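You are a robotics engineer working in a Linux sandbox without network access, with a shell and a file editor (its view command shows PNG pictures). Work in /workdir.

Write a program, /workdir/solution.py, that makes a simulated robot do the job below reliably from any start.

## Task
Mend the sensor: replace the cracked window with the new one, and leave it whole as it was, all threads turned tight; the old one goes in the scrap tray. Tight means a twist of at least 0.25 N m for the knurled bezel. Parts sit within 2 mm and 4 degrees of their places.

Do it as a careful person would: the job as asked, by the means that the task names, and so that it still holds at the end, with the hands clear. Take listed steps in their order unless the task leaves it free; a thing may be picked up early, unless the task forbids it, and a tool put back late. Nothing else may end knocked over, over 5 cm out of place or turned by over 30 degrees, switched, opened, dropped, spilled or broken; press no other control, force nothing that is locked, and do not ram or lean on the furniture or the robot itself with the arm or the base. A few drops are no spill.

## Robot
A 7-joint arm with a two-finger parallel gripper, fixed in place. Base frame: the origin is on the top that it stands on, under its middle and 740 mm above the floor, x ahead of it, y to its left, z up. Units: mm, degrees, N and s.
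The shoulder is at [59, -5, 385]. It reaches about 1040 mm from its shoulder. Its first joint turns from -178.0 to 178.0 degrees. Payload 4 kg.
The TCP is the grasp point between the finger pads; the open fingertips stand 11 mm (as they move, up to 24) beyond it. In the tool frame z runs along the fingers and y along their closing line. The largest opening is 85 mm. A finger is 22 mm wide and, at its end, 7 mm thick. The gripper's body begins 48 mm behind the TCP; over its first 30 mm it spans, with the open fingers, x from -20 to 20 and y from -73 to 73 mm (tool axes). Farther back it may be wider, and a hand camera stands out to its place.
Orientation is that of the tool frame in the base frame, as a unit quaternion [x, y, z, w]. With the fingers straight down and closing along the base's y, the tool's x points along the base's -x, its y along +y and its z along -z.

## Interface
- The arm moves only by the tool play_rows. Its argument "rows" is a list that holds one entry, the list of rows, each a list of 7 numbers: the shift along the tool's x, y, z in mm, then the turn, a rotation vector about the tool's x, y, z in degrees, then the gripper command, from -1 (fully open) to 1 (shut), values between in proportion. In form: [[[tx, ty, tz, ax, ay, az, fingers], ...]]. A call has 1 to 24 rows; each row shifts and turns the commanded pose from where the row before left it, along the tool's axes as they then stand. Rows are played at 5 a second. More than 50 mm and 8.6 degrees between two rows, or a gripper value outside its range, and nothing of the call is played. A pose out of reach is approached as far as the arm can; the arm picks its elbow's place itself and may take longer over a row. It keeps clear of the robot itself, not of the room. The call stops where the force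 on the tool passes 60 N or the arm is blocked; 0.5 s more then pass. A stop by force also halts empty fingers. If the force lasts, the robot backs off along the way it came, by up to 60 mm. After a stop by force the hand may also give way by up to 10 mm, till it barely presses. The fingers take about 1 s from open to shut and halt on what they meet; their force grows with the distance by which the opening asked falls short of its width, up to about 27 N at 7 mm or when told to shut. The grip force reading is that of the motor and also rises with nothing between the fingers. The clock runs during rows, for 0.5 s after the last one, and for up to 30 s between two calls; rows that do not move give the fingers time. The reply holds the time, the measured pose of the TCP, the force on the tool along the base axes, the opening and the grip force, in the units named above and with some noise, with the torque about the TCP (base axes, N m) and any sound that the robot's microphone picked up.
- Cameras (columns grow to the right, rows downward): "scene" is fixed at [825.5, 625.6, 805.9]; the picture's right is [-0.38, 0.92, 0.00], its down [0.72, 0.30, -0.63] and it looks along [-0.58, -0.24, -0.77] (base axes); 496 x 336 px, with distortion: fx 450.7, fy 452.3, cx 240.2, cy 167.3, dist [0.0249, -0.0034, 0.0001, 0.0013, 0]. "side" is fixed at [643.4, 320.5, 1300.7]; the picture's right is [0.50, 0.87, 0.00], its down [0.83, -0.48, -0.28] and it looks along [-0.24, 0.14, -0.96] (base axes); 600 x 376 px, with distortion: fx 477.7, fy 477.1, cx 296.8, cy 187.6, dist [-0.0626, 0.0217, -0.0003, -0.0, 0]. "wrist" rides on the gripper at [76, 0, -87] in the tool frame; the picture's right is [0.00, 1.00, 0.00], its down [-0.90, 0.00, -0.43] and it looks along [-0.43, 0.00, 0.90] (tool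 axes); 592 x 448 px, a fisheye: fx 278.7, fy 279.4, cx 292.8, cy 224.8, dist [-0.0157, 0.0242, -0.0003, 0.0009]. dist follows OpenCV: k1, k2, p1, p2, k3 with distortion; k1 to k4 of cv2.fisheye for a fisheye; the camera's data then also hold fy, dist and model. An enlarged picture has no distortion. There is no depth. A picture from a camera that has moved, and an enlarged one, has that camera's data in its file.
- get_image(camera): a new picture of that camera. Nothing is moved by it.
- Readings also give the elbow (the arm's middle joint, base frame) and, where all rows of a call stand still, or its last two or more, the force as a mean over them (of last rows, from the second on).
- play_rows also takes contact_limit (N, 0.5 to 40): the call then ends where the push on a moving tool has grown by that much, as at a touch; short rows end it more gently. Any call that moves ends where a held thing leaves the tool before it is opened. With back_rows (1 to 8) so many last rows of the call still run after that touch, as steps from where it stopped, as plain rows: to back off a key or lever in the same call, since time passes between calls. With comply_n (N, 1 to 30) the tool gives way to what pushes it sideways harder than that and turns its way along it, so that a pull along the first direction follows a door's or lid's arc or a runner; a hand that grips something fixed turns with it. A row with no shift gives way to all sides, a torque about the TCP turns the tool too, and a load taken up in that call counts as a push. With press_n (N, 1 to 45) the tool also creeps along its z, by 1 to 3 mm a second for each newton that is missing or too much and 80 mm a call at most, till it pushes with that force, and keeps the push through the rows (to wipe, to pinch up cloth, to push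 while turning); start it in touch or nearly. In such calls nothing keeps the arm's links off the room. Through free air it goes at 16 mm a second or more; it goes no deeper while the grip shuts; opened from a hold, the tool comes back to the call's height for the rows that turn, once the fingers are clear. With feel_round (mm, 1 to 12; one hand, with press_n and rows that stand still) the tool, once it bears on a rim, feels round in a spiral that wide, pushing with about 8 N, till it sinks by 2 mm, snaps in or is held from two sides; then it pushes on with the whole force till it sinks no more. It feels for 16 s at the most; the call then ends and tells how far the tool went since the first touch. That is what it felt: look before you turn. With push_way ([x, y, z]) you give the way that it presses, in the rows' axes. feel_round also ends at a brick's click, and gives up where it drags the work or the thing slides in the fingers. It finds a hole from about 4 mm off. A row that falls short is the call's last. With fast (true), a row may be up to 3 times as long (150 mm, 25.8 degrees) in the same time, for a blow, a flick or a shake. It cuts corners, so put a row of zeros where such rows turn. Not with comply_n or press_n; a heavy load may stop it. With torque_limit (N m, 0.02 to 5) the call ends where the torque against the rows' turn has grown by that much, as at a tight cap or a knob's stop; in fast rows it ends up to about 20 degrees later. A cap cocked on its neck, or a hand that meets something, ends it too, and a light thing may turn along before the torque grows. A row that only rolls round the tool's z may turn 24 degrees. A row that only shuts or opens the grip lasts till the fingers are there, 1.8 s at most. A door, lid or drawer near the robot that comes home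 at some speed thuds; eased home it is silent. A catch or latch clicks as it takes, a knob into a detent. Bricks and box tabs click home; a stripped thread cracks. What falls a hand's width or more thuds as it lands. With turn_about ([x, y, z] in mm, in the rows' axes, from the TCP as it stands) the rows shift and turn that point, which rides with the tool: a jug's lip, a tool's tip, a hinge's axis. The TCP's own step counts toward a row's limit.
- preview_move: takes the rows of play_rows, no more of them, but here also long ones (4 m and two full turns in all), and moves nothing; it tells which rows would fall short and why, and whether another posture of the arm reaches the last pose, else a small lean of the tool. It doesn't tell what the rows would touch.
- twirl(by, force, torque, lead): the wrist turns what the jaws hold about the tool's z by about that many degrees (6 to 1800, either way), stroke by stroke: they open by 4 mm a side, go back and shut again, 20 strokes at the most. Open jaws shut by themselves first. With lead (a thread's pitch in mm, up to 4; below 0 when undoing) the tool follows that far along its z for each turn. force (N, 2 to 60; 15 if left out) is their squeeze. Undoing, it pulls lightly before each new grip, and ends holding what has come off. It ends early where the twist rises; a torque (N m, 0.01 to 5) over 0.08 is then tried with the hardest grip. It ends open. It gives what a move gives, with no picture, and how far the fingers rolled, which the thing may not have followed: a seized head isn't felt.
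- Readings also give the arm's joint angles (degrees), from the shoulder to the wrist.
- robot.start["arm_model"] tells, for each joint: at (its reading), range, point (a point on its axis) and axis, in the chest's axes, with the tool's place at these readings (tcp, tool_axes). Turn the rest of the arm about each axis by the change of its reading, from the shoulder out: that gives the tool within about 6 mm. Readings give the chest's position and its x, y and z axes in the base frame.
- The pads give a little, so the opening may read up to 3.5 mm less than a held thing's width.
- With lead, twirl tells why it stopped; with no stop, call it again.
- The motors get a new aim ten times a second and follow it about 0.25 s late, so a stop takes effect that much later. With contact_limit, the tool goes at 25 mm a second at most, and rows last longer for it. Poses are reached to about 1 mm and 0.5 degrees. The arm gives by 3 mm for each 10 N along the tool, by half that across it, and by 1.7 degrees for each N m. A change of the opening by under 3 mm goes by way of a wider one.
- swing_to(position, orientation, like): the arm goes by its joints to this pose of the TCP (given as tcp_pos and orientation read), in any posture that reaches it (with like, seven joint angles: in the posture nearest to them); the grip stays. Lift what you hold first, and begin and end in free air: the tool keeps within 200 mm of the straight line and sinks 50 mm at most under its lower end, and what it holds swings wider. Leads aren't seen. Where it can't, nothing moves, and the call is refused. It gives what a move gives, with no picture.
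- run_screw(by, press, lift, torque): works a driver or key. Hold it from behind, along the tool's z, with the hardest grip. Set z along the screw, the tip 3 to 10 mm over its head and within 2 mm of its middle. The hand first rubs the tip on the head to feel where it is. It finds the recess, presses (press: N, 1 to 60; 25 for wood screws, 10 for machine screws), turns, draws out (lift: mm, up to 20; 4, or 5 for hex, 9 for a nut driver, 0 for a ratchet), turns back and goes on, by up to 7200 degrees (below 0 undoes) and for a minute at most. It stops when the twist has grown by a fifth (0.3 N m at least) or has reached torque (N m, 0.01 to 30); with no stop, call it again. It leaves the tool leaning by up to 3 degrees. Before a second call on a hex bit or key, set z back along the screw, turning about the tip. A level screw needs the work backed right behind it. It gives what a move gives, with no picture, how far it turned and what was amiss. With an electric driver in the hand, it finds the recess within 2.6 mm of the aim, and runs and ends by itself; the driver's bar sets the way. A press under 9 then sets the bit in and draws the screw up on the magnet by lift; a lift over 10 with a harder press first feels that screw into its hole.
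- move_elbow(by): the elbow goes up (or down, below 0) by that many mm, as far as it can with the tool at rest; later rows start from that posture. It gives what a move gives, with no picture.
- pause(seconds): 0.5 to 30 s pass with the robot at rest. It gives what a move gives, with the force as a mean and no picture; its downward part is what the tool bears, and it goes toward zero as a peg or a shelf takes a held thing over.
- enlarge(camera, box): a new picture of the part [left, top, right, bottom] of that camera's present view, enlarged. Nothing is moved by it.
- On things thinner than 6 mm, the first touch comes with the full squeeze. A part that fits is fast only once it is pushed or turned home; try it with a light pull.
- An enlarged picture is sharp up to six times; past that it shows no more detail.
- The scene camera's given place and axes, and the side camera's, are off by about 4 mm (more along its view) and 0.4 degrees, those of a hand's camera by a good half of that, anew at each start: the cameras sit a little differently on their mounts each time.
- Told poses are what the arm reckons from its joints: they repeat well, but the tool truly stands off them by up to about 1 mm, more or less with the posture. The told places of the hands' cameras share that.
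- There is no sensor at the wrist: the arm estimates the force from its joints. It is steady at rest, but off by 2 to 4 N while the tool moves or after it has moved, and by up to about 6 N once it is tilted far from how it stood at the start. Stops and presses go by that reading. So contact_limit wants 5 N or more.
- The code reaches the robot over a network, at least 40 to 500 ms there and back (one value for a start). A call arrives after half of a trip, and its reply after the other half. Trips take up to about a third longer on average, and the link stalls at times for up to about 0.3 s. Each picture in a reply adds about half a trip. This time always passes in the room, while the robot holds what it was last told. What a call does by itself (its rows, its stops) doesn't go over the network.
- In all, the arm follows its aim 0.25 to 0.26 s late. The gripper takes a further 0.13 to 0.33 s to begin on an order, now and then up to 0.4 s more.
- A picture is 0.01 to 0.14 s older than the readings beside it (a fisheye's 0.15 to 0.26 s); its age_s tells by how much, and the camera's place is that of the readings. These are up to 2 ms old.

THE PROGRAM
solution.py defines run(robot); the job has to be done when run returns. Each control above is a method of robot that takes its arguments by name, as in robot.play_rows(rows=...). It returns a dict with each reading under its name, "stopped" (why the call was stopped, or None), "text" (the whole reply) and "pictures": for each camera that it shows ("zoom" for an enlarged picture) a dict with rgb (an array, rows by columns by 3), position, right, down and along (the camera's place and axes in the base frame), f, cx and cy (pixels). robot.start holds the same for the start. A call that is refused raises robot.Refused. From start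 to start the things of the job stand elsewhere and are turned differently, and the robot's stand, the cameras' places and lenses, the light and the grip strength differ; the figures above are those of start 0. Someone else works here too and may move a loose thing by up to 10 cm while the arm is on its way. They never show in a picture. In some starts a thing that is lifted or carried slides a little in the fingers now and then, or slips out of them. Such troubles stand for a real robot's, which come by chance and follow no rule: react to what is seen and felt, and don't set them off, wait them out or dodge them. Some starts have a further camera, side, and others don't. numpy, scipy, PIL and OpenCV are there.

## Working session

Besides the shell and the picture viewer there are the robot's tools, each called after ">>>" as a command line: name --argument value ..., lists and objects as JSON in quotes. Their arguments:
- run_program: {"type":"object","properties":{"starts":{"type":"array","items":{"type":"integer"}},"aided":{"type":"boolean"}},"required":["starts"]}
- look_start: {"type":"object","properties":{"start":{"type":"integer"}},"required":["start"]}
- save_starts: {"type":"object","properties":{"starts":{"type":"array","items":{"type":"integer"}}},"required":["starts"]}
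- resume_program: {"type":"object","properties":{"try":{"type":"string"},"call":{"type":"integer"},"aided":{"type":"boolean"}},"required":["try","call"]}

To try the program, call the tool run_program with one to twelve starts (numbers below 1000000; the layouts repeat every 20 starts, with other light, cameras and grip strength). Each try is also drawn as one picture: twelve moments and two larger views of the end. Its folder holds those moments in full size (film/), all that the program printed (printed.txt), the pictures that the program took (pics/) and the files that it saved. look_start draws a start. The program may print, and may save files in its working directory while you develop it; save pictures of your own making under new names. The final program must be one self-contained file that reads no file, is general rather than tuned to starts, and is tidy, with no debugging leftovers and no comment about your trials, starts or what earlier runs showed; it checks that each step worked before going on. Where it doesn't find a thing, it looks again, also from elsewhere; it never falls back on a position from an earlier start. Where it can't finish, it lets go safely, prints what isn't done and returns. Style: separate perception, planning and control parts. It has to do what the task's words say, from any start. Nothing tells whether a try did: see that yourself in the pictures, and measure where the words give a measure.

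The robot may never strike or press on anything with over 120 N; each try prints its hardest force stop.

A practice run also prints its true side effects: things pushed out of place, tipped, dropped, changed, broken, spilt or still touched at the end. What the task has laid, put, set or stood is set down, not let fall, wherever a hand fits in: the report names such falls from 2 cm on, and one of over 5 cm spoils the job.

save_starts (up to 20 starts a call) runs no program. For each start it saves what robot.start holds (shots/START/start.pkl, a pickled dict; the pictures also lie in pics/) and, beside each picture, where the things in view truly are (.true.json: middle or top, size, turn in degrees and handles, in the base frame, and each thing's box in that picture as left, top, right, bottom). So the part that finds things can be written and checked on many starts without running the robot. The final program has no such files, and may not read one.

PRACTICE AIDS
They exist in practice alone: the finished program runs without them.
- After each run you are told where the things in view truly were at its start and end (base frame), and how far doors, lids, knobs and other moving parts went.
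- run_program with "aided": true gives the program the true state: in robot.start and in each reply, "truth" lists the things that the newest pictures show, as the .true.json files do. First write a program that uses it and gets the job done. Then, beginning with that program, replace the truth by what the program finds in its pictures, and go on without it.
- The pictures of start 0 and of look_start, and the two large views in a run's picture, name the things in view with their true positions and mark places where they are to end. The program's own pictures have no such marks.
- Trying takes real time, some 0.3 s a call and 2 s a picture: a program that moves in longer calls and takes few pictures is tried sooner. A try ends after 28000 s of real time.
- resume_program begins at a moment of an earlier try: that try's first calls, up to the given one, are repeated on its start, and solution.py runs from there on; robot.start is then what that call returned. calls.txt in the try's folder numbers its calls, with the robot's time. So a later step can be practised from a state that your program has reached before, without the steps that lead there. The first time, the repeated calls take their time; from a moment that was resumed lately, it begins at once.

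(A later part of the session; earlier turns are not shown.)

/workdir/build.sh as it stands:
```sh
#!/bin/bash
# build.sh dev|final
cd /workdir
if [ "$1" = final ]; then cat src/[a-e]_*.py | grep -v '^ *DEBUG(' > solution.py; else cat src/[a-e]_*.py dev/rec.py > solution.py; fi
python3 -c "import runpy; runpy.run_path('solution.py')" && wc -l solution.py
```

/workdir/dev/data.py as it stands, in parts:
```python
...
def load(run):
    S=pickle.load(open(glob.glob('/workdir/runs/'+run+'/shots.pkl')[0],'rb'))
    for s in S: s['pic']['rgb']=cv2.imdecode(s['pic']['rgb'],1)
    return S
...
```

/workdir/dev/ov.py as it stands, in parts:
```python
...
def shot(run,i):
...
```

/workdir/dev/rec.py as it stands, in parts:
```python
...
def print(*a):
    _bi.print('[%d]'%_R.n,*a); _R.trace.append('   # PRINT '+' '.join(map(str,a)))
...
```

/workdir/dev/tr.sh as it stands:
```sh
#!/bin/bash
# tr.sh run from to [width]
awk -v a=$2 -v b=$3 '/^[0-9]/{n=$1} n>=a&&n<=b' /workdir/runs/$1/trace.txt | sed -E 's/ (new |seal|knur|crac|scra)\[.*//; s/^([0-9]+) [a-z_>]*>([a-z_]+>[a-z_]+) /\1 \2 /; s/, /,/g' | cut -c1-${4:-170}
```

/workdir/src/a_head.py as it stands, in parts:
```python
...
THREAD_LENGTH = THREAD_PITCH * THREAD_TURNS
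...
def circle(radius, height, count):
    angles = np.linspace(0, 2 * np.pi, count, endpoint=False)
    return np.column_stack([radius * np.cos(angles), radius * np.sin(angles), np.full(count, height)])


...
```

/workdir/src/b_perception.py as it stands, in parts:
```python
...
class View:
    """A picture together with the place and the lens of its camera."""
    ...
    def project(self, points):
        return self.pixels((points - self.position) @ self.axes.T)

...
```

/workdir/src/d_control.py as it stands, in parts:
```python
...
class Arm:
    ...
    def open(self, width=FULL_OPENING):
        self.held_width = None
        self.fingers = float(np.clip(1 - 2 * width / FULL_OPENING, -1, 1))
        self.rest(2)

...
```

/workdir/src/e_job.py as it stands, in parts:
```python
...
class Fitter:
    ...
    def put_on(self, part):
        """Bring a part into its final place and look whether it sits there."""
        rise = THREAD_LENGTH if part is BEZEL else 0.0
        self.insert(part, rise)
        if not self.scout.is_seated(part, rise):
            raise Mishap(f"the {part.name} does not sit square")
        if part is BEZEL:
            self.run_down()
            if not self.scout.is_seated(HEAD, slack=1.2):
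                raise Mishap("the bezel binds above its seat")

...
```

```bash
cd /workdir; dev/tr.sh 028_start59 238 330 150 | cut -c1-110 | sed -E 's/ j\[.*,(-?[0-9]+)\].*/ r\1/' 
```

```text
238 travel>move t495.1 [499.2,90.6,127.5] F[1.1,-0.2,2.4] T-0.12 w72.4/0.0 r-15
239 travel>move t496.1 [499.3,90.6,127.9] F[0.5,0.0,2.1] T-0.12 w72.4/0.2 r-15
240 measure>close PIC 45 wrist
   # fit sensor [500.24  91.13  82.92] [-0.02  0.    1.  ] 0.86 0.92
   # SEATED sensor [ 0.19  0.03 -0.58] 1.44 |
   # DONE put on the new window,the seal ring and the bezel |
241 travel>move t498.1 [499.3,90.6,127.9] F[0.5,0.1,2.1] T-0.13 w72.4/0.0 r-15
242 open>rest t499.3 [499.3,90.6,127.9] F[0.7,0.1,2.1] T-0.14 w72.4/0.1 r-15
243 regrip_bezel>move t500.6 [499.3,90.7,127.9] F[0.5,-0.1,2.1] T-0.14 w72.4/0.1 r-15
244 regrip_bezel>roll_to t502.7 [499.9,90.1,128.1] F[0.6,0.2,1.7] T-0.16 w72.4/0.1 r30
245 regrip_bezel>feel t505.1 [499.7,90.2,92.7] F[1.4,0.7,1.9] T-0.08 w72.4/0.0 r27
246 settle>rest t506.2 [500.7,90.9,93.4] F[1.0,0.7,1.8] T-0.08 w72.4/0.1 r27
247 settle>rest t507.2 [499.4,91.6,93.0] F[1.3,0.6,1.9] T-0.07 w72.4/0.0 r27
248 settle>rest t508.2 [500.4,90.7,93.0] F[0.9,0.6,1.7] T-0.04 w72.4/0.1 r27
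249 shut_on>rest t510.3 [500.2,90.8,92.8] F[-0.5,0.8,1.9] T-0.14 w53.2/30.7 r27
250 tighten>roll_to t513.9 [499.0,91.8,93.4] F[-4.0,0.2,3.1] T0.77 w53.6/29.9 r-63
251 open>rest t515.7 [499.8,91.2,93.3] F[-0.2,-0.4,1.9] T-0.06 w71.6/0.1 r-64
252 regrip_bezel>move t516.9 [499.8,91.2,93.2] F[-0.2,-0.4,1.8] T-0.05 w71.6/0.0 r-64
253 regrip_bezel>roll_to t519.9 [500.1,90.7,93.1] F[-1.2,-1.9,1.2] T-0.06 w71.6/0.0 r32
254 regrip_bezel>feel t520.9 [500.1,90.7,93.1] F[-1.0,-1.9,1.4] T-0.05 w71.6/0.1 r32
255 shut_on>rest t523.0 [500.1,90.8,93.2] F[-0.6,-1.8,2.5] T-0.07 w53.2/30.6 r32
256 tighten>roll_to t526.9 [499.6,91.1,92.6] F[-2.9,0.1,0.4] T0.51 w53.2/30.8 r-61
257 open>rest t528.5 [500.0,90.0,93.5] F[0.5,0.1,1.4] T0.0 w71.6/0.1 r-62
258 regrip_bezel>move t529.7 [500.0,90.0,93.4] F[0.7,0.2,1.4] T-0.01 w71.6/0.1 r-62
259 regrip_bezel>roll_to t532.7 [499.6,90.8,93.0] F[0.4,-0.1,1.5] T-0.12 w71.6/0.1 r36
260 regrip_bezel>feel t533.7 [499.9,90.8,93.3] F[0.1,0.1,1.3] T-0.14 w71.6/0.0 r36
261 shut_on>rest t536.2 [500.2,90.7,93.4] F[1.1,0.3,2.0] T-0.31 w53.6/30.2 r36
262 tighten>roll_to t540.0 [500.8,89.0,92.9] F[0.8,-4.8,1.7] T0.52 w53.2/30.5 r-58
263 twist_borne>roll_to t541.5 [500.2,89.9,92.8] F[0.2,-4.5,3.4] T0.68 w53.6/30.7 r-60
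264 twist_borne>twists t542.8 [500.2,90.0,92.7] F[2.2,-3.0,1.6] T0.25 w53.6/30.9 r-60
265 twist_borne>twists t544.1 [500.2,90.0,92.7] F[-0.9,-3.1,1.7] T0.29 w53.6/30.6 r-60
266 twist_borne>twists t545.4 [500.2,90.0,92.6] F[1.2,-2.1,1.6] T0.17 w53.6/30.7 r-60
267 twist_borne>roll_to t547.5 [499.9,90.9,92.7] F[1.9,1.1,1.5] T0.17 w53.6/31.1 r-62
268 twist_borne>twists t548.8 [499.9,91.0,92.9] F[1.0,1.4,1.3] T0.3 w53.6/30.8 r-62
269 twist_borne>twists t550.2 [499.9,91.0,93.0] F[1.1,2.0,1.1] T0.09 w54.0/30.6 r-62
270 twist_borne>twists t551.5 [499.9,91.0,93.0] F[1.4,2.0,0.9] T0.25 w54.0/31.2 r-62
271 twist_borne>roll_to t552.9 [499.9,90.9,93.1] F[1.6,1.9,0.1] T0.51 w54.0/30.8 r-64
272 twist_borne>twists t554.3 [499.8,91.0,93.6] F[1.3,1.8,0.5] T0.08 w54.0/30.7 r-64
273 twist_borne>twists t555.6 [499.8,91.0,93.7] F[-0.1,1.6,1.3] T0.13 w54.0/30.8 r-64
274 twist_borne>twists t556.9 [499.8,91.0,93.8] F[-2.0,2.3,0.5] T0.08 w54.0/30.7 r-64
275 twist_borne>roll_to t558.3 [499.9,90.9,93.8] F[-1.8,2.7,0.0] T0.35 w54.0/30.6 r-66
276 twist_borne>twists t559.7 [500.0,90.8,93.7] F[-1.8,2.5,-0.4] T0.2 w54.0/30.8 r-66
277 twist_borne>twists t561.0 [500.0,90.7,93.7] F[-0.8,1.5,0.1] T0.21 w54.0/31.3 r-66
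278 twist_borne>twists t562.4 [500.0,90.7,93.9] F[-0.5,0.0,-0.2] T0.06 w54.0/31.0 r-67
279 twist_borne>roll_to t564.5 [500.0,90.8,94.0] F[0.3,-0.7,0.6] T0.12 w53.6/31.1 r-69
280 twist_borne>twists t565.8 [500.0,90.8,93.8] F[-1.0,-0.4,2.3] T-0.06 w53.6/31.2 r-69
281 twist_borne>twists t567.1 [500.0,90.8,93.6] F[1.3,1.0,1.8] T-0.18 w53.6/30.7 r-69
282 twist_borne>twists t568.4 [500.0,90.8,93.4] F[-0.1,0.4,2.7] T-0.26 w53.6/30.7 r-69
283 twist_borne>roll_to t569.8 [499.7,91.6,92.8] F[0.2,1.3,0.8] T0.34 w53.6/30.5 r-70
284 twist_borne>twists t571.1 [499.8,91.6,92.6] F[0.2,2.1,2.1] T-0.06 w53.2/30.8 r-70
285 twist_borne>twists t572.4 [499.8,91.5,92.4] F[1.9,2.7,1.0] T-0.13 w53.2/30.5 r-71
286 twist_borne>twists t573.7 [499.8,91.5,92.3] F[0.6,2.4,1.5] T-0.29 w53.2/30.7 r-71
287 twist_borne>roll_to t575.2 [500.0,90.7,92.5] F[1.7,1.5,1.1] T0.63 w53.2/30.0 r-72
288 twist_borne>twists t576.5 [500.0,90.7,92.6] F[-0.5,1.2,0.9] T0.28 w53.2/30.1 r-72
289 twist_borne>twists t577.8 [500.0,90.7,92.4] F[0.4,0.3,2.1] T0.08 w53.2/30.0 r-72
290 twist_borne>twists t579.1 [500.0,90.7,92.2] F[1.8,-1.7,0.7] T0.07 w53.2/30.1 r-72
291 twist_borne>roll_to t581.3 [500.0,91.2,92.3] F[2.0,1.2,0.6] T0.51 w53.6/30.9 r-74
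292 twist_borne>twists t582.6 [500.0,91.1,92.5] F[2.0,1.7,0.8] T0.33 w53.6/30.9 r-74
293 twist_borne>twists t583.9 [500.0,91.1,92.8] F[0.0,1.5,1.6] T0.27 w53.6/30.4 r-74
294 twist_borne>twists t585.2 [500.0,91.1,93.2] F[0.9,1.5,1.7] T0.28 w53.6/30.7 r-74
295 open>rest t587.6 [500.1,90.8,93.6] F[1.2,-1.4,1.5] T-0.03 w72.0/0.2 r-75
296 twist_borne>twists t589.0 [500.1,90.7,93.6] F[1.2,-1.2,1.6] T0.0 w72.0/0.1 r-75
297 twist_borne>twists t590.3 [500.0,90.7,93.6] F[1.2,-1.3,1.5] T0.01 w72.0/0.0 r-75
298 twist_borne>twists t591.7 [500.0,90.7,93.6] F[1.1,-1.3,1.4] T0.0 w72.0/0.0 r-75
299 twist_borne>twists t593.0 [500.0,90.7,93.6] F[1.1,-1.2,1.3] T0.01 w72.0/0.1 r-75
300 twist_borne>twists t594.3 [500.0,90.7,93.6] F[1.1,-1.2,1.3] T0.01 w72.0/0.0 r-75
   # TWIST 0.29
301 open>rest t595.5 [500.0,90.7,93.6] F[1.2,-1.1,1.4] T0.03 w72.0/0.0 r-75
302 withdraw>move t596.9 [499.9,90.9,128.2] F[1.5,0.4,0.7] T-0.07 w72.0/0.0 r-76
   # PRINT The bezel bears a twist of 0.29 N m.
   # DONE turn the bezel tight |
303 travel>move t600.4 [681.2,14.9,85.9] F[-0.3,0.5,1.9] T-0.07 w72.0/0.1 r-77
304 sight>close PIC 46 wrist
   # fit cracked window [680.74  13.7   11.81] [-0.   -0.02 -1.  ] 0.82 0.83
305 see_tray>wide PIC 47 wrist
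   # DONE check that the cracked window is still in the tray |
306 open>rest t603.6 [681.3,15.0,86.1] F[-0.1,0.3,1.8] T-0.06 w84.8/0.1 r-77
307 travel>move t605.6 [680.9,15.0,200.6] F[1.7,1.4,0.1] T-0.04 w84.8/0.1 r-79
   # DONE lift the hand clear |
   # PRINT The window is replaced,the bezel is tight and the old window lies in the tray.
```

```bash
cd /workdir; python3 - <<'E'
p='src/e_job.py'; s=open(p).read()
s=s.replace('''        rise = THREAD_LENGTH
        for _ in range(7):''','''        rise = THREAD_LENGTH
        for _ in range(10):''')
open(p,'w').write(s)
E
./build.sh dev; cat dev/dig.py
```

```text
1453 solution.py
import sys,glob,re
num=lambda s:[float(x) for x in re.findall(r'-?\d+\.?\d*',s)]
for d in sorted(glob.glob('/workdir/runs/%s_start*'%sys.argv[1]),key=lambda d:int(d.split('start')[-1])):
    L=open(d+'/trace.txt').read().split('\n'); o=[]; n=0; g=0; F=0; j3=0; tw=[]; ins=[]; dn=[]; runs=[]; pic=None
    for l in L:
        if l[:1].isdigit():
            n=int(l.split()[0]); m=re.search(r' F(\[.*?\]) T\S+ w\S+/(\S+) j(\[.*?\])',l)
            if ' tighten>roll_to' in l: tw.append(re.search(r'knur[^/]*/(-?\d+)',l)[1] if 'knur' in l else '?')
            if ' PIC ' in l: pic=l.split(' PIC ')[1].split()[0]
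            if m:
                g=max(g,float(m[2])); F=max(F,max(map(abs,num(m[1])))); j3=max(j3,num(m[3])[1])
            if '>twist ' in l and 'rolled' in l: tw.append(re.search(r'rolled: (\d+)',l)[1]+('T' if 'rose to' in l else 'x'))
        elif '# fit' in l:
            v=num(l)
            if v[-2]<0.6 or v[-1]<0.6: o.append('%d/p%s:%s %.2f %.2f'%(n,pic,l.split()[2],v[-2],v[-1]))
        elif '# INSERT' in l: ins.append('%s%+.1f'%(l.split()[2][0],num(l)[-1]))
        elif '# DOWN' in l: dn.append('%s%+.1f'%(l.split()[2][0],num(l)[-1]))
        elif '# RUN' in l and 'True' in l: runs.append('%d/%.1f'%tuple(num(l)))
        elif '# TWIST' in l: tw.append(l.split()[-1])
        elif '# CAL' in l: cal=num(l)[-1]
        elif '# SEATED' in l:
            v=num(l.split('|')[0])
            if not v or max(map(abs,v[:3]))>1.3 or v[3]>3: o.append('%d:seat %s %s'%(n,l.split()[2],v))
    print(d.split('start')[-1],'grip %d F%d j2 %d cal %.1f'%(g,F,j3,cal),'dn',*dn,'in',*ins,'run',*runs,'tw',*tw,'|',*o[:8])
```

>>> run_program --starts '[60,61,62,63,64,65,66,67,68,69,70,71]' --aided true

```text
start 60: the program ran to its end; ended at 505 s after 282 calls; force stops 0; side effects: none; picture: runs/029_start60/film.png
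truly, at the start (base frame, mm): new window middle [274.0, 655.0, 8.0], turned -69.0 degrees; seal ring middle [254.0, 453.0, 88.0], turned 45.0 degrees; knurled bezel middle [254.0, 453.0, 83.0], turned 45.0 degrees; cracked window middle [254.0, 453.0, 80.0], turned 45.0 degrees; scrap tray inside top [413.0, 495.0, 4.0], turned 37.0 degrees; service leaflet middle [84.0, 702.0, 133.0], turned 46.0 degrees; seal carton middle [-241.0, 410.0, 30.0], turned 41.0 degrees
truly, at the end (base frame, mm): knurled bezel middle [254.0, 453.0, 83.0], turned -67.0 degrees; cracked window middle [411.0, 495.0, 12.0], turned 33.0 degrees; scrap tray inside top [413.0, 495.0, 4.0], turned 37.0 degrees; scrap tray middle [413.0, 495.0, 14.0], turned 37.0 degrees; service leaflet middle [84.0, 702.0, 133.0], turned 46.0 degrees; wipe carton middle [473.0, 898.0, 30.0], turned 37.0 degrees
[82] !! take_off>park>set_down>feel ['stopped in row 1: the held thing left the tool; the commanded pose is now the measured one']
[82] Trying again, as a part slipped out of the fingers.
[276] The bezel bears a twist of 0.32 N m.
[282] The window is replaced, the bezel is tight and the old window lies in the tray.

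start 61: the program ran to its end; ended at 544 s after 288 calls; force stops 0; side effects: none; picture: runs/029_start61/film.png
truly, at the start (base frame, mm): new window middle [446.0, 279.0, 8.0], turned -138.0 degrees; seal ring middle [550.0, 190.0, 88.0], turned 0.0 degrees; knurled bezel middle [550.0, 190.0, 83.0], turned 0.0 degrees; cracked window middle [550.0, 190.0, 80.0], turned 0.0 degrees; scrap tray inside top [763.0, 105.0, 4.0], turned -24.0 degrees; seal carton middle [170.0, 510.0, 30.0], turned -4.0 degrees; service leaflet middle [522.0, 495.0, 133.0], turned -18.0 degrees; window carton middle [80.0, 340.0, 30.0], turned 7.0 degrees
truly, at the end (base frame, mm): new window middle [550.0, 190.0, 80.0], turned -105.0 degrees; seal ring middle [550.0, 190.0, 88.0], turned 8.0 degrees; knurled bezel middle [550.0, 190.0, 83.0], turned -104.0 degrees; cracked window middle [766.0, 101.0, 12.0], turned -89.0 degrees; scrap tray inside top [763.0, 105.0, 4.0], turned -24.0 degrees; scrap tray middle [763.0, 105.0, 14.0], turned -24.0 degrees; wipe carton middle [1020.0, 350.0, 30.0], turned -8.0 degrees
[282] The bezel bears a twist of 0.39 N m.
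[288] The window is replaced, the bezel is tight and the old window lies in the tray.

start 62: the program ran to its end; ended at 492 s after 283 calls; force stops 0; side effects: none; picture: runs/029_start62/film.png
truly, at the start (base frame, mm): new window middle [353.0, 199.0, 8.0], turned 13.0 degrees; seal ring middle [500.0, 140.0, 88.0], turned 0.0 degrees; knurled bezel middle [500.0, 140.0, 83.0], turned 0.0 degrees; cracked window middle [500.0, 140.0, 80.0], turned 0.0 degrees; scrap tray inside top [743.0, 155.0, 4.0], turned 4.0 degrees; scrap tray middle [743.0, 155.0, 14.0], turned 4.0 degrees
truly, at the end (base frame, mm): new window middle [501.0, 140.0, 80.0], turned 131.0 degrees; seal ring middle [500.0, 140.0, 88.0], turned 29.0 degrees; knurled bezel middle [500.0, 140.0, 83.0], turned -107.0 degrees; cracked window middle [741.0, 160.0, 12.0], turned 25.0 degrees; scrap tray inside top [743.0, 155.0, 4.0], turned 4.0 degrees; scrap tray middle [743.0, 155.0, 14.0], turned 4.0 degrees; wipe carton middle [970.0, 300.0, 30.0], turned -8.0 degrees; service leaflet middle [499.0, 378.0, 133.0], turned 12.0 degrees; bezel carton middle [870.0, 470.0, 30.0], turned 3.0 degrees
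[277] The bezel bears a twist of 0.31 N m.
[283] The window is replaced, the bezel is tight and the old window lies in the tray.

start 63: the program ran to its end; ended at 509 s after 285 calls; force stops 0; side effects: none; picture: runs/029_start63/film.png
truly, at the start (base frame, mm): new window middle [172.0, 760.0, 8.0], turned 39.0 degrees; seal ring middle [190.0, 550.0, 88.0], turned -90.0 degrees; knurled bezel middle [190.0, 550.0, 83.0], turned -90.0 degrees; cracked window middle [190.0, 550.0, 80.0], turned -90.0 degrees; scrap tray inside top [92.0, 347.0, 4.0], turned -125.0 degrees; service leaflet middle [406.0, 617.0, 133.0], turned -96.0 degrees; bezel carton middle [520.0, 180.0, 30.0], turned -87.0 degrees; wipe carton middle [350.0, 80.0, 30.0], turned -98.0 degrees; scrap tray middle [92.0, 347.0, 14.0], turned -125.0 degrees
truly, at the end (base frame, mm): new window middle [190.0, 550.0, 80.0], turned 34.0 degrees; seal ring middle [190.0, 550.0, 88.0], turned -90.0 degrees; knurled bezel middle [190.0, 550.0, 83.0], turned 156.0 degrees; cracked window middle [90.0, 353.0, 12.0], turned -97.0 degrees; scrap tray inside top [92.0, 347.0, 4.0], turned -125.0 degrees; scrap tray middle [92.0, 347.0, 14.0], turned -125.0 degrees; wipe carton middle [350.0, 80.0, 30.0], turned -98.0 degrees; service leaflet middle [406.0, 617.0, 133.0], turned -96.0 degrees
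[279] The bezel bears a twist of 0.48 N m.
[285] The window is replaced, the bezel is tight and the old window lies in the tray.

start 64: the program ran to its end; ended at 491 s after 275 calls; force stops 0; side effects: none; picture: runs/029_start64/film.png
truly, at the start (base frame, mm): new window middle [377.0, 324.0, 8.0], turned -91.0 degrees; seal ring middle [550.0, 190.0, 88.0], turned 0.0 degrees; knurled bezel middle [550.0, 190.0, 83.0], turned 0.0 degrees; cracked window middle [550.0, 190.0, 80.0], turned 0.0 degrees; scrap tray inside top [771.0, 234.0, 4.0], turned 39.0 degrees; seal carton middle [170.0, 510.0, 30.0], turned -4.0 degrees; window carton middle [80.0, 340.0, 30.0], turned 7.0 degrees; service leaflet middle [568.0, 506.0, 133.0], turned -4.0 degrees
truly, at the end (base frame, mm): new window middle [550.0, 190.0, 80.0], turned -85.0 degrees; seal ring middle [551.0, 190.0, 88.0], turned 0.0 degrees; knurled bezel middle [550.0, 190.0, 83.0], turned -111.0 degrees; cracked window middle [769.0, 228.0, 12.0], turned 10.0 degrees; scrap tray inside top [771.0, 234.0, 4.0], turned 39.0 degrees; scrap tray middle [771.0, 234.0, 14.0], turned 39.0 degrees; wipe carton middle [1020.0, 350.0, 30.0], turned -8.0 degrees; service leaflet middle [568.0, 506.0, 133.0], turned -4.0 degrees; bezel carton middle [920.0, 520.0, 30.0], turned 3.0 degrees
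[269] The bezel bears a twist of 0.56 N m.
[275] The window is replaced, the bezel is tight and the old window lies in the tray.

start 65: the program ran to its end; ended at 685 s after 344 calls; force stops 0; side effects: none; picture: runs/029_start65/film.png
truly, at the start (base frame, mm): new window middle [127.0, 829.0, 8.0], turned -119.0 degrees; seal ring middle [190.0, 550.0, 88.0], turned -90.0 degrees; knurled bezel middle [190.0, 550.0, 83.0], turned -90.0 degrees; cracked window middle [190.0, 550.0, 80.0], turned -90.0 degrees; scrap tray inside top [121.0, 303.0, 4.0], turned -89.0 degrees
truly, at the end (base frame, mm): new window middle [190.0, 550.0, 80.0], turned -128.0 degrees; seal ring middle [190.0, 550.0, 88.0], turned -90.0 degrees; knurled bezel middle [190.0, 550.0, 83.0], turned 125.0 degrees; cracked window middle [120.0, 307.0, 12.0], turned -88.0 degrees; scrap tray inside top [121.0, 303.0, 4.0], turned -89.0 degrees; scrap tray middle [121.0, 303.0, 14.0], turned -89.0 degrees; wipe carton middle [350.0, 80.0, 30.0], turned -98.0 degrees; service leaflet middle [497.0, 537.0, 133.0], turned -73.0 degrees
[116] Trying again, as the hand cannot get at the new window.
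[129] Trying again, as the hand cannot get at the new window.
[339] The bezel bears a twist of 0.49 N m.
[344] The window is replaced, the bezel is tight and the old window lies in the tray.

start 66: the program ran to its end; ended at 575 s after 329 calls; force stops 0; side effects: none; picture: runs/029_start66/film.png
truly, at the start (base frame, mm): new window middle [322.0, 237.0, 8.0], turned 5.0 degrees; seal ring middle [500.0, 190.0, 88.0], turned 0.0 degrees; knurled bezel middle [500.0, 190.0, 83.0], turned 0.0 degrees; cracked window middle [500.0, 190.0, 80.0], turned 0.0 degrees; scrap tray inside top [760.0, 109.0, 4.0], turned -26.0 degrees; scrap tray middle [760.0, 109.0, 14.0], turned -26.0 degrees
truly, at the end (base frame, mm): new window middle [500.0, 190.0, 80.0], turned -14.0 degrees; seal ring middle [500.0, 190.0, 88.0], turned 44.0 degrees; knurled bezel middle [500.0, 190.0, 83.0], turned -111.0 degrees; cracked window middle [765.0, 107.0, 12.0], turned 16.0 degrees; scrap tray inside top [760.0, 109.0, 4.0], turned -26.0 degrees; scrap tray middle [760.0, 109.0, 14.0], turned -26.0 degrees; wipe carton middle [970.0, 350.0, 30.0], turned -8.0 degrees
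[323] The bezel bears a twist of 0.29 N m.
[329] The window is replaced, the bezel is tight and the old window lies in the tray.

start 67: the program ran to its end; ended at 520 s after 284 calls; force stops 0; side effects: none; picture: runs/029_start67/film.png
truly, at the start (base frame, mm): new window middle [260.0, 246.0, 8.0], turned -12.0 degrees; seal ring middle [450.0, 190.0, 88.0], turned 0.0 degrees; knurled bezel middle [450.0, 190.0, 83.0], turned 0.0 degrees; cracked window middle [450.0, 190.0, 80.0], turned 0.0 degrees; scrap tray inside top [712.0, 175.0, 4.0], turned 19.0 degrees; service leaflet middle [408.0, 439.0, 133.0], turned -12.0 degrees; scrap tray middle [712.0, 175.0, 14.0], turned 19.0 degrees
truly, at the end (base frame, mm): new window middle [451.0, 190.0, 80.0], turned -22.0 degrees; seal ring middle [450.0, 190.0, 88.0], turned 30.0 degrees; knurled bezel middle [450.0, 190.0, 83.0], turned -117.0 degrees; cracked window middle [712.0, 171.0, 12.0], turned 19.0 degrees; scrap tray inside top [712.0, 175.0, 4.0], turned 19.0 degrees; scrap tray middle [712.0, 175.0, 14.0], turned 19.0 degrees; wipe carton middle [920.0, 350.0, 30.0], turned -8.0 degrees; bezel carton middle [820.0, 520.0, 30.0], turned 3.0 degrees; service leaflet middle [408.0, 439.0, 133.0], turned -12.0 degrees
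[278] The bezel bears a twist of 0.42 N m.
[284] The window is replaced, the bezel is tight and the old window lies in the tray.

start 68: the program ran to its end; ended at 715 s after 376 calls; force stops 0; side effects: none; picture: runs/029_start68/film.png
truly, at the start (base frame, mm): new window middle [194.0, 304.0, 8.0], turned -25.0 degrees; seal ring middle [450.0, 190.0, 88.0], turned 0.0 degrees; knurled bezel middle [450.0, 190.0, 83.0], turned 0.0 degrees; cracked window middle [450.0, 190.0, 80.0], turned 0.0 degrees; scrap tray inside top [713.0, 128.0, 4.0], turned 4.0 degrees; scrap tray middle [713.0, 128.0, 14.0], turned 4.0 degrees
truly, at the end (base frame, mm): new window middle [451.0, 190.0, 80.0], turned -66.0 degrees; seal ring middle [450.0, 190.0, 88.0], turned 41.0 degrees; knurled bezel middle [450.0, 190.0, 83.0], turned -115.0 degrees; cracked window middle [717.0, 127.0, 12.0], turned 30.0 degrees; scrap tray inside top [713.0, 128.0, 4.0], turned 4.0 degrees; scrap tray middle [713.0, 128.0, 14.0], turned 4.0 degrees; wipe carton middle [920.0, 350.0, 30.0], turned -8.0 degrees; bezel carton middle [820.0, 520.0, 30.0], turned 3.0 degrees
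[141] Trying again, as the fingers did not get hold of the part.
[369] The bezel bears a twist of 0.33 N m.
[376] The window is replaced, the bezel is tight and the old window lies in the tray.

start 69: the program ran to its end; ended at 517 s after 288 calls; force stops 0; side effects: none; picture: runs/029_start69/film.png
truly, at the start (base frame, mm): new window middle [454.0, 196.0, 8.0], turned 72.0 degrees; seal ring middle [550.0, 90.0, 88.0], turned 0.0 degrees; knurled bezel middle [550.0, 90.0, 83.0], turned 0.0 degrees; cracked window middle [550.0, 90.0, 80.0], turned 0.0 degrees; scrap tray inside top [751.0, 87.0, 4.0], turned -24.0 degrees; service leaflet middle [524.0, 358.0, 133.0], turned 8.0 degrees; window carton middle [80.0, 240.0, 30.0], turned 7.0 degrees; seal carton middle [170.0, 410.0, 30.0], turned -4.0 degrees
truly, at the end (base frame, mm): new window middle [550.0, 90.0, 80.0], turned 146.0 degrees; seal ring middle [550.0, 90.0, 88.0], turned -2.0 degrees; knurled bezel middle [550.0, 90.0, 83.0], turned -114.0 degrees; cracked window middle [748.0, 87.0, 12.0], turned 12.0 degrees; scrap tray inside top [751.0, 87.0, 4.0], turned -24.0 degrees; scrap tray middle [751.0, 87.0, 14.0], turned -24.0 degrees; wipe carton middle [1020.0, 250.0, 30.0], turned -8.0 degrees; service leaflet middle [524.0, 358.0, 133.0], turned 8.0 degrees; bezel carton middle [920.0, 420.0, 30.0], turned 3.0 degrees
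[282] The bezel bears a twist of 0.36 N m.
[288] The window is replaced, the bezel is tight and the old window lies in the tray.

start 70: the program ran to its end; ended at 475 s after 275 calls; force stops 0; side effects: none; picture: runs/029_start70/film.png
truly, at the start (base frame, mm): new window middle [538.0, 171.0, 8.0], turned -169.0 degrees; seal ring middle [550.0, 90.0, 88.0], turned 0.0 degrees; knurled bezel middle [550.0, 90.0, 83.0], turned 0.0 degrees; cracked window middle [550.0, 90.0, 80.0], turned 0.0 degrees; scrap tray inside top [833.0, 52.0, 4.0], turned 4.0 degrees
truly, at the end (base frame, mm): new window middle [550.0, 90.0, 80.0], turned 108.0 degrees; seal ring middle [551.0, 90.0, 88.0], turned -29.0 degrees; knurled bezel middle [550.0, 90.0, 83.0], turned -114.0 degrees; cracked window middle [830.0, 51.0, 12.0], turned 9.0 degrees; scrap tray inside top [833.0, 52.0, 4.0], turned 4.0 degrees; scrap tray middle [833.0, 52.0, 14.0], turned 4.0 degrees; wipe carton middle [1020.0, 250.0, 30.0], turned -8.0 degrees; bezel carton middle [920.0, 420.0, 30.0], turned 3.0 degrees
[269] The bezel bears a twist of 0.40 N m.
[275] The window is replaced, the bezel is tight and the old window lies in the tray.

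start 71: the program ran to its end; ended at 2211 s after 966 calls; force stops 0; side effects: none; picture: runs/029_start71/film.png
truly, at the start (base frame, mm): new window middle [400.0, 181.0, 8.0], turned -38.0 degrees; seal ring middle [550.0, 140.0, 88.0], turned 0.0 degrees; knurled bezel middle [550.0, 140.0, 83.0], turned 0.0 degrees; cracked window middle [550.0, 140.0, 80.0], turned 0.0 degrees; scrap tray inside top [788.0, 65.0, 4.0], turned -19.0 degrees; scrap tray middle [788.0, 65.0, 14.0], turned -19.0 degrees
truly, at the end (base frame, mm): new window middle [400.0, 181.0, 8.0], turned -38.0 degrees; seal ring middle [550.0, 140.0, 88.0], turned 0.0 degrees; knurled bezel middle [389.0, 85.0, 15.0], turned -88.0 degrees; cracked window middle [550.0, 140.0, 80.0], turned 0.0 degrees; scrap tray inside top [788.0, 65.0, 4.0], turned -19.0 degrees; service leaflet middle [605.0, 383.0, 133.0], turned 16.0 degrees; scrap tray middle [788.0, 65.0, 14.0], turned -19.0 degrees
[117] Trying again, as the seal ring was not recognised from close by.
[151] Trying again, as the fingers did not get hold of the part.
[214] Trying again, as the seal ring was not recognised from close by.
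[302] Trying again, as the seal ring was not recognised from close by.
[355] Trying again, as the fingers did not get hold of the part.
[421] Trying again, as the fingers did not get hold of the part.
[501] !! take_off>pick_up>grip>shut_on>rest ['stopped in row 3: the held thing left the tool; the commanded pose is now the measured one']
[502] Trying again, as the fingers did not get hold of the part.
[565] Trying again, as the fingers did not get hold of the part.
[591] Trying again, as the seal ring did not come up.
[612] Trying again, as the fingers did not get hold of the part.
[632] Trying again, as the fingers did not get hold of the part.
[719] Trying again, as the seal ring was not recognised from close by.
[811] Trying again, as the seal ring was not recognised from close by.
[889] Trying again, as the seal ring was not recognised from close by.
[966] Stopped, as the seal ring was not recognised from close by. Not done: take off the seal ring; put the cracked window in the tray; put on the new window, the seal ring and the bezel; turn the bezel tight; check that the cracked window is still in the tray; lift the hand clear.
```

```bash
cd /workdir; python3 dev/dig.py 029 | cut -c1-330; dev/tr.sh 029_start71 0 151 150 | grep -E 'PIC|#' | cut -c1-130 | head -90
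```

```text
60 grip 34 F6 j2 76 cal 0.2 dn b-0.4 c-0.8 in n-0.6 s-0.3 b-0.2 run -123/0.0 tw -66 -66 -66 0.32 |
61 grip 31 F6 j2 77 cal 0.1 dn b-0.1 s-0.2 c+0.0 in n+0.2 s-0.2 b-0.5 run -92/0.0 tw -102 -103 -103 0.39 | 3/p4:sensor 0.08 0.89 4/p5:sensor 0.05 1.00 6/p7:sensor 0.14 0.75 7/p8:sensor 0.19 1.00
62 grip 29 F4 j2 77 cal 0.3 dn b-0.7 s-0.6 c-0.6 in n-0.1 s-0.7 b-0.0 run -106/0.0 tw -105 -106 -106 0.31 | 158:seat seal [1.56, 0.09, 0.6, 0.47]
63 grip 36 F6 j2 77 cal 0.2 dn b-0.5 s-1.1 c-0.7 n-1.8 in n-0.0 s-0.8 b+0.1 run -103/0.0 tw 158 157 157 0.48 | 108/p27:new 0.52 1.00 117/p28:new 0.81 0.58 160:seat seal [0.37, 1.0, 1.35, 0.46]
64 grip 38 F5 j2 76 cal 0.1 dn b-0.3 s+0.1 c-0.0 in n+0.3 s-0.3 b+0.3 run -103/0.0 tw -108 -109 -110 0.56 | 3/p4:sensor 0.14 1.00 4/p5:sensor 0.11 0.17 6/p7:sensor 0.13 0.69
65 grip 41 F5 j2 84 cal 0.4 dn b-0.4 s+1.0 c-1.0 n-2.5 in n+0.1 s-0.5 b-0.5 run -119/0.0 tw 127 126 126 0.49 | 3/p4:sensor 0.13 0.69 4/p5:sensor 0.07 0.19 6/p7:sensor 0.20 0.08 106/p28:cracked 0.74 0.53
66 grip 25 F6 j2 76 cal 0.2 dn b-0.1 s-0.7 c-1.2 in n+0.0 s-0.3 b+0.1 run -107/0.0 tw -106 -107 -108 0.23 -109 -110 -110 0.29 |
67 grip 38 F5 j2 73 cal 0.2 dn b+0.0 s-0.2 c-0.4 in n-0.0 s-0.2 b-0.4 run -131/0.0 tw -115 -116 -116 0.42 |
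68 grip 28 F4 j2 73 cal 0.3 dn b-0.6 s-1.1 c-0.6 in n-0.2 s-0.2 b-0.1 run -136/0.0 tw -115 -115 -115 0.26 -115 -115 -115 0.33 | 10/p6:new 0.54 0.47 10/p6:new 0.54 0.47 157/p38:seal 0.14 0.58 157/p38:seal 0.22 0.56
69 grip 24 F4 j2 77 cal 0.2 dn b-0.5 s-0.6 c-0.9 in n+0.2 s+3.3 s+0.3 b-0.1 run -107/0.0 tw -112 -113 -114 0.36 |
70 grip 42 F4 j2 79 cal 0.5 dn b-0.3 s-0.4 c-0.8 in n+0.3 s-0.6 b-0.1 run -103/0.0 tw -113 -113 -114 0.4 |
71 grip 27 F4 j2 73 cal 0.4 dn b-0.2 in run tw | 4/p5:sensor 0.15 0.50 6/p7:sensor 0.20 0.75 81/p23:seal 0.81 0.06 81/p23:seal 0.84 0.06 87/p25:seal 0.64 0.56 96/p30:seal 0.33 0.03 96/p30:seal 0.89 0.22 111/p37:seal 0.27 0.56
0  PIC 0 
0  PIC 1 
0  PIC 2 
2 find_sensor>wide PIC 3 wrist
3 sight>close PIC 4 wrist
   # fit sensor [550.24 141.76  81.41] [0.01 0.01 1.  ] 0.65 0.89
4 sight>close PIC 5 wrist
   # fit sensor [871.52 140.62  90.41] [-0.05 -0.03 -1.  ] 0.15 0.5
5 find_sensor>wide PIC 6 scene
6 sight>close PIC 7 scene
   # fit sensor [117.46 -12.02  63.18] [-0.03 -0.   -1.  ] 0.2 0.75
7 sight>close PIC 8 scene
   # fit sensor [553.72 141.14  83.53] [-0.01 -0.01  1.  ] 0.67 0.94
   # DONE find the sensor |
14 survey>wide PIC 9 wrist
15 sight>close PIC 10 wrist
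   # fit new window [399.75 179.54   8.34] [-0.03  0.01 -1.  ] 0.69 0.78
17 survey>wide PIC 11 wrist
19 survey>wide PIC 12 wrist
20 survey>wide PIC 13 scene
21 survey>wide PIC 14 side
   # DONE find the new window |
25 measure>close PIC 15 wrist
   # fit sensor [552.33 140.41  82.23] [ 0.02 -0.02  1.  ] 0.87 0.94
27 measure>close PIC 16 wrist
   # fit sensor [552.02 140.46  82.72] [ 0.02 -0.01  1.  ] 0.87 0.89
30 measure>close PIC 17 wrist
   # fit sensor [550.77 137.69  82.07] [-0.02  0.    1.  ] 0.87 0.89
34 measure>close PIC 18 wrist
   # fit sensor [549.41 139.77  82.72] [0.   0.03 1.  ] 0.83 0.86
   # CAL [550.74 139.31  83.5 ] [ 0.21 -1.56 -0.99] 0.43
37 measure>close PIC 19 wrist
   # fit sensor [550.66 139.54  83.42] [-0.02  0.    1.  ] 0.86 0.89
   # DONE measure the sensor |
39 sight>close PIC 20 wrist
   # fit bezel [550.7  139.61  82.99] [-0.03 -0.    1.  ] 0.71 0.97
72 in_hand>close PIC 21 wrist
   # fit bezel [388.58  84.35  54.5 ] [-0.02 -0.01  1.  ] 0.76 0.97
   # DOWN bezel [ 0.73  0.46 10.4 ] [-0.02  0.   -1.  ] True -0.17
78 sight>close PIC 22 wrist
   # fit bezel [389.15  84.27  14.37] [-0.03 -0.    1.  ] 0.74 0.97
   # DONE take off the bezel |
81 sight>close PIC 23 wrist
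   # fit seal ring [551.24 139.7   88.77] [-0.02 -0.03  1.  ] 0.81 0.06
   # fit seal ring [551.26 139.7   88.79] [-0.02 -0.03  1.  ] 0.84 0.06
86 survey>wide PIC 24 wrist
87 sight>close PIC 25 wrist
   # fit seal ring [496.56 137.5   41.45] [ 0.99  0.   -0.16] 0.68 0.64
   # fit seal ring [512.05 125.95 129.57] [-0.97 -0.03  0.26] 0.64 0.56
89 survey>wide PIC 26 wrist
91 survey>wide PIC 27 wrist
92 survey>wide PIC 28 scene
93 survey>wide PIC 29 side
96 sight>close PIC 30 wrist
   # fit seal ring [520.93 142.96 123.48] [-0.98 -0.03  0.18] 0.33 0.03
   # fit seal ring [491.34 138.66  34.05] [-0.94 -0.01  0.35] 0.89 0.22
100 survey>wide PIC 31 wrist
101 sight>close PIC 32 wrist
   # fit seal ring [603.52 137.83  41.95] [-1.   -0.01 -0.04] 0.66 0.78
   # fit seal ring [603.5  137.81  42.03] [-1.   -0.01 -0.04] 0.76 0.78
103 survey>wide PIC 33 wrist
105 survey>wide PIC 34 wrist
106 survey>wide PIC 35 scene
107 survey>wide PIC 36 side
111 sight>close PIC 37 wrist
   # fit seal ring [604.86 139.07  39.04] [ 1.   -0.01 -0.01] 0.27 0.56
   # fit seal ring [592.18 138.25  34.05] [ 0.86  0.   -0.51] 0.8 0.42
113 sight>close PIC 38 wrist
   # fit seal ring [574.88 142.37  -0.91] [-0.9  -0.    0.43] 0.79 0.47
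   # fit seal ring [614.23 141.83  54.48] [-0.89  0.    0.46] 0.6 0.56
115 sight>close PIC 39 wrist
   # fit seal ring [622.72 143.18  66.78] [-0.91 -0.    0.42] 0.72 0.39
   # fit seal ring [612.01 139.44  41.15] [ 0.92  0.   -0.4 ] 0.72 0.42
117 sight>close PIC 40 wrist
   # fit seal ring [611.93 139.69  40.58] [ 0.91  0.   -0.41] 0.69 0.39
   # fit seal ring [612.63 138.67  47.83] [-0.85 -0.    0.52] 0.64 0.53
   # PRINT Trying again,as the seal ring was not recognised from close by.
122 survey>wide PIC 41 wrist
124 survey>wide PIC 42 wrist
126 survey>wide PIC 43 wrist
127 survey>wide PIC 44 scene
128 survey>wide PIC 45 side
134 survey>wide PIC 46 wrist
135 sight>close PIC 47 wrist
   # fit seal ring [603.62 138.15  41.15] [-1.   -0.01 -0.04] 0.67 0.81
   # fit seal ring [603.62 138.17  41.05] [-1.   -0.01 -0.04] 0.7 0.81
137 survey>wide PIC 48 wrist
139 survey>wide PIC 49 wrist
140 survey>wide PIC 50 scene
141 survey>wide PIC 51 side
```

```bash
cd /workdir/dev; python3 ov.py 3 420 029_71:23w 029_71:20w 029_71:25w 029_71:32w 029_71:12w 029_71:24w; cat data.py
```

```text
import pickle,glob,cv2,numpy as np,sys
LOG=[]
def load(run):
    S=pickle.load(open(glob.glob('/workdir/runs/'+run+'/shots.pkl')[0],'rb'))
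    for s in S: s['pic']['rgb']=cv2.imdecode(s['pic']['rgb'],1)
    return S
def surveys():
    for i in range(20,40): yield i,load('01[56]_start%d'%i)
def code(*parts):
    ns={'__name__':'data','DEBUG':lambda *a:LOG.append(a)}
    for p in parts: 
        f=glob.glob('/workdir/src/%s_*.py'%p)[0]; exec(compile(open(f).read(),f,'exec'),ns)
    ns=dict(ns); del ns['__name__']; return ns
def montage(ims,out,cols,Z):
    o=[]
    for im,txt in ims:
        k=Z/max(im.shape[:2]); im=cv2.resize(im,None,fx=k,fy=k,interpolation=cv2.INTER_AREA)
        o.append((im,txt))
    H=max(i.shape[0] for i,t in o); p=[]
    for im,txt in o:
        c=np.zeros((H,Z,3),np.uint8); c[:im.shape[0],:im.shape[1]]=im[:H,:Z,::-1]
        cv2.putText(c,txt,(4,14),0,0.45,(0,255,255),1); p.append(c)
    while len(p)%cols: p.append(p[0]*0)
    cv2.imwrite(out,np.vstack([np.hstack(p[i:i+cols]) for i in range(0,len(p),cols)]))
np.set_printoptions(precision=2,suppress=True,linewidth=200)
```

View /workdir/dev/t.png

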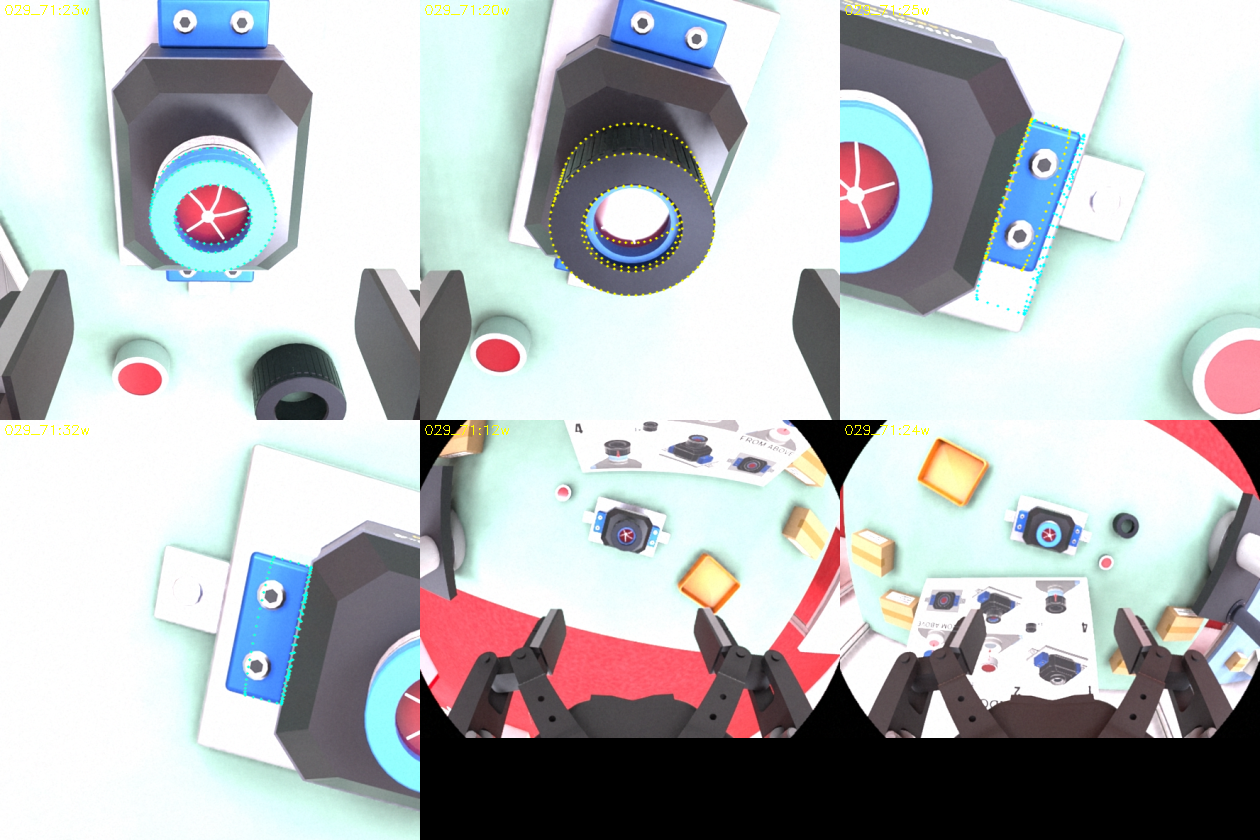

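```bash
cd /workdir/dev; cat > t9.py <<'E'
from ov import *
import os
runs=sorted(os.path.basename(d) for r in ('022','023','028','029') for d in glob.glob('/workdir/runs/%s_start*'%r))
for run in runs:
    S=load(run); out=[]
    tr=open('/workdir/runs/%s/trace.txt'%run).read().split('\n')
    first={}
    for l in tr:
        if ' PIC ' in l: cur=int(l.split(' PIC ')[1].split()[0])
        if '# fit' in l: first.setdefault(l.split()[2],cur)
    w=[s for s in S if s['cam']=='wrist' and 'survey' in s['tag']][0]
    tt=View(w['pic']).table_tint
    for k in ('seal','bezel','cracked'):
        if k not in first: continue
        v,f,s=shot(run,first[k]); part,place=f[0]
        pts=place.centre+circle(part.rim[1]-(3 if k!='cracked' else 1.5),part.height/2,24)
        px=v.project(pts).astype(int); c=np.median(v.rgb[px[:,1],px[:,0]],axis=0)
        out.append('%s %s sat %.2f'%(k[:4],c.astype(int),(v.rgb[...,1]>250).mean()))
    print(run[9:],tt[:2],int(np.exp(tt[2])-8),'%.2f'%(w['pic']['rgb'][...,1]>250).mean(),*out)
E
python3 t9.py
```

```text
0 [0.12 0.1 ] 187 0.05 seal [ 81 133 219] sat 0.00 beze [37 33 37] sat 0.00 crac [248 239 244] sat 0.00
23 [0.13 0.11] 143 0.00 seal [ 80 139 220] sat 0.00 beze [36 32 37] sat 0.00 crac [219 198 205] sat 0.02
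33 [0.16 0.09] 177 0.00 seal [ 64 122 208] sat 0.00 beze [35 32 36] sat 0.00 crac [255 254 255] sat 0.05
4 [0.08 0.12] 152 0.00 seal [ 75 123 202] sat 0.00 beze [40 34 37] sat 0.00 crac [200 179 183] sat 0.00
4 [0.08 0.12] 152 0.00 seal [ 81 130 207] sat 0.00 beze [34 28 32] sat 0.00 crac [207 184 190] sat 0.00
42 [0.17 0.08] 165 0.00 seal [ 75 130 216] sat 0.00 beze [48 47 55] sat 0.01 crac [203 197 209] sat 0.01
45 [0.17 0.08] 155 0.00 seal [ 56 101 177] sat 0.00 beze [38 38 44] sat 0.01 crac [249 252 254] sat 0.01
46 [0.12 0.12] 150 0.00 seal [ 84 132 212] sat 0.04 beze [53 50 56] sat 0.01 crac [254 249 250] sat 0.01
47 [0.17 0.07] 163 0.00 seal [ 83 136 229] sat 0.05 beze [50 50 60] sat 0.02 crac [252 254 255] sat 0.02
48 [0.13 0.1 ] 139 0.00 seal [ 60 102 176] sat 0.00 beze [42 38 45] sat 0.00 crac [179 169 179] sat 0.00
49 [0.15 0.08] 147 0.00 seal [ 68 119 201] sat 0.00 beze [42 41 48] sat 0.00 crac [232 228 237] sat 0.00
50 [0.1  0.14] 151 0.00 seal [ 70 114 186] sat 0.00 beze [26 21 23] sat 0.00 crac [207 192 193] sat 0.00
51 [0.15 0.09] 154 0.00 seal [ 87 141 225] sat 0.00 beze [45 45 52] sat 0.00 crac [252 249 253] sat 0.03
52 [0.12 0.09] 203 0.10 seal [ 91 150 245] sat 0.04 beze [50 46 51] sat 0.02 crac [254 240 250] sat 0.04
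2 [0.15 0.09] 153 0.00 seal [ 75 135 224] sat 0.01 beze [45 44 50] sat 0.01 crac [228 216 227] sat 0.03
46 [0.12 0.12] 150 0.00 seal [ 75 120 192] sat 0.00 beze [53 51 56] sat 0.01 crac [243 235 237] sat 0.00
54 [0.17 0.08] 182 0.05 seal [ 75 139 241] sat 0.02 beze [64 64 74] sat 0.03 crac [217 204 215] sat 0.02
55 [0.2  0.08] 169 0.00 seal [ 68 126 211] sat 0.00 beze [44 46 52] sat 0.00 crac [190 187 199] sat 0.00
56 [0.15 0.09] 146 0.00 seal [ 65 120 204] sat 0.00 beze [43 40 47] sat 0.02 crac [190 178 187] sat 0.00
57 [0.16 0.1 ] 159 0.00 seal [ 83 135 219] sat 0.03 beze [48 48 54] sat 0.01 crac [248 255 255] sat 0.02
58 [0.16 0.07] 186 0.03 seal [ 96 154 250] sat 0.07 beze [55 52 63] sat 0.03 crac [203 191 203] sat 0.00
59 [0.14 0.11] 165 0.00 seal [ 93 145 229] sat 0.01 beze [54 51 59] sat 0.00 crac [191 179 185] sat 0.00
60 [0.12 0.14] 122 0.00 seal [ 67 105 166] sat 0.00 beze [26 23 25] sat 0.00 crac [219 217 213] sat 0.00
61 [0.15 0.1 ] 157 0.00 seal [ 65 112 189] sat 0.00 beze [34 31 35] sat 0.00 crac [173 158 163] sat 0.00
62 [0.06 0.14] 172 0.00 seal [ 99 161 253] sat 0.03 beze [71 63 68] sat 0.04 crac [255 236 235] sat 0.04
63 [0.09 0.12] 146 0.00 seal [ 68 108 181] sat 0.00 beze [33 27 31] sat 0.00 crac [229 209 215] sat 0.00
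64 [0.1  0.14] 145 0.00 seal [ 72 118 190] sat 0.00 beze [34 30 32] sat 0.00 crac [249 239 229] sat 0.00
65 [0.17 0.08] 167 0.00 seal [ 80 140 229] sat 0.01 beze [36 35 40] sat 0.00 crac [255 255 255] sat 0.05
66 [0.17 0.11] 170 0.00 seal [ 86 160 254] sat 0.02 beze [53 53 60] sat 0.06 crac [231 229 236] sat 0.03
67 [0.13 0.11] 150 0.00 seal [ 75 130 213] sat 0.00 beze [46 43 50] sat 0.00 crac [230 218 225] sat 0.02
68 [0.11 0.14] 135 0.00 seal [ 55  98 166] sat 0.00 beze [37 33 37] sat 0.00 crac [162 146 147] sat 0.00
69 [0.14 0.13] 150 0.00 seal [ 80 135 214] sat 0.00 beze [54 53 56] sat 0.04 crac [240 233 235] sat 0.01
70 [0.22 0.07] 181 0.02 seal [ 88 157 255] sat 0.02 beze [52 57 65] sat 0.03 crac [238 250 254] sat 0.03
71 [0.17 0.06] 241 0.52 seal [170 254 254] sat 0.59 beze [ 92  93 111] sat 0.54
```

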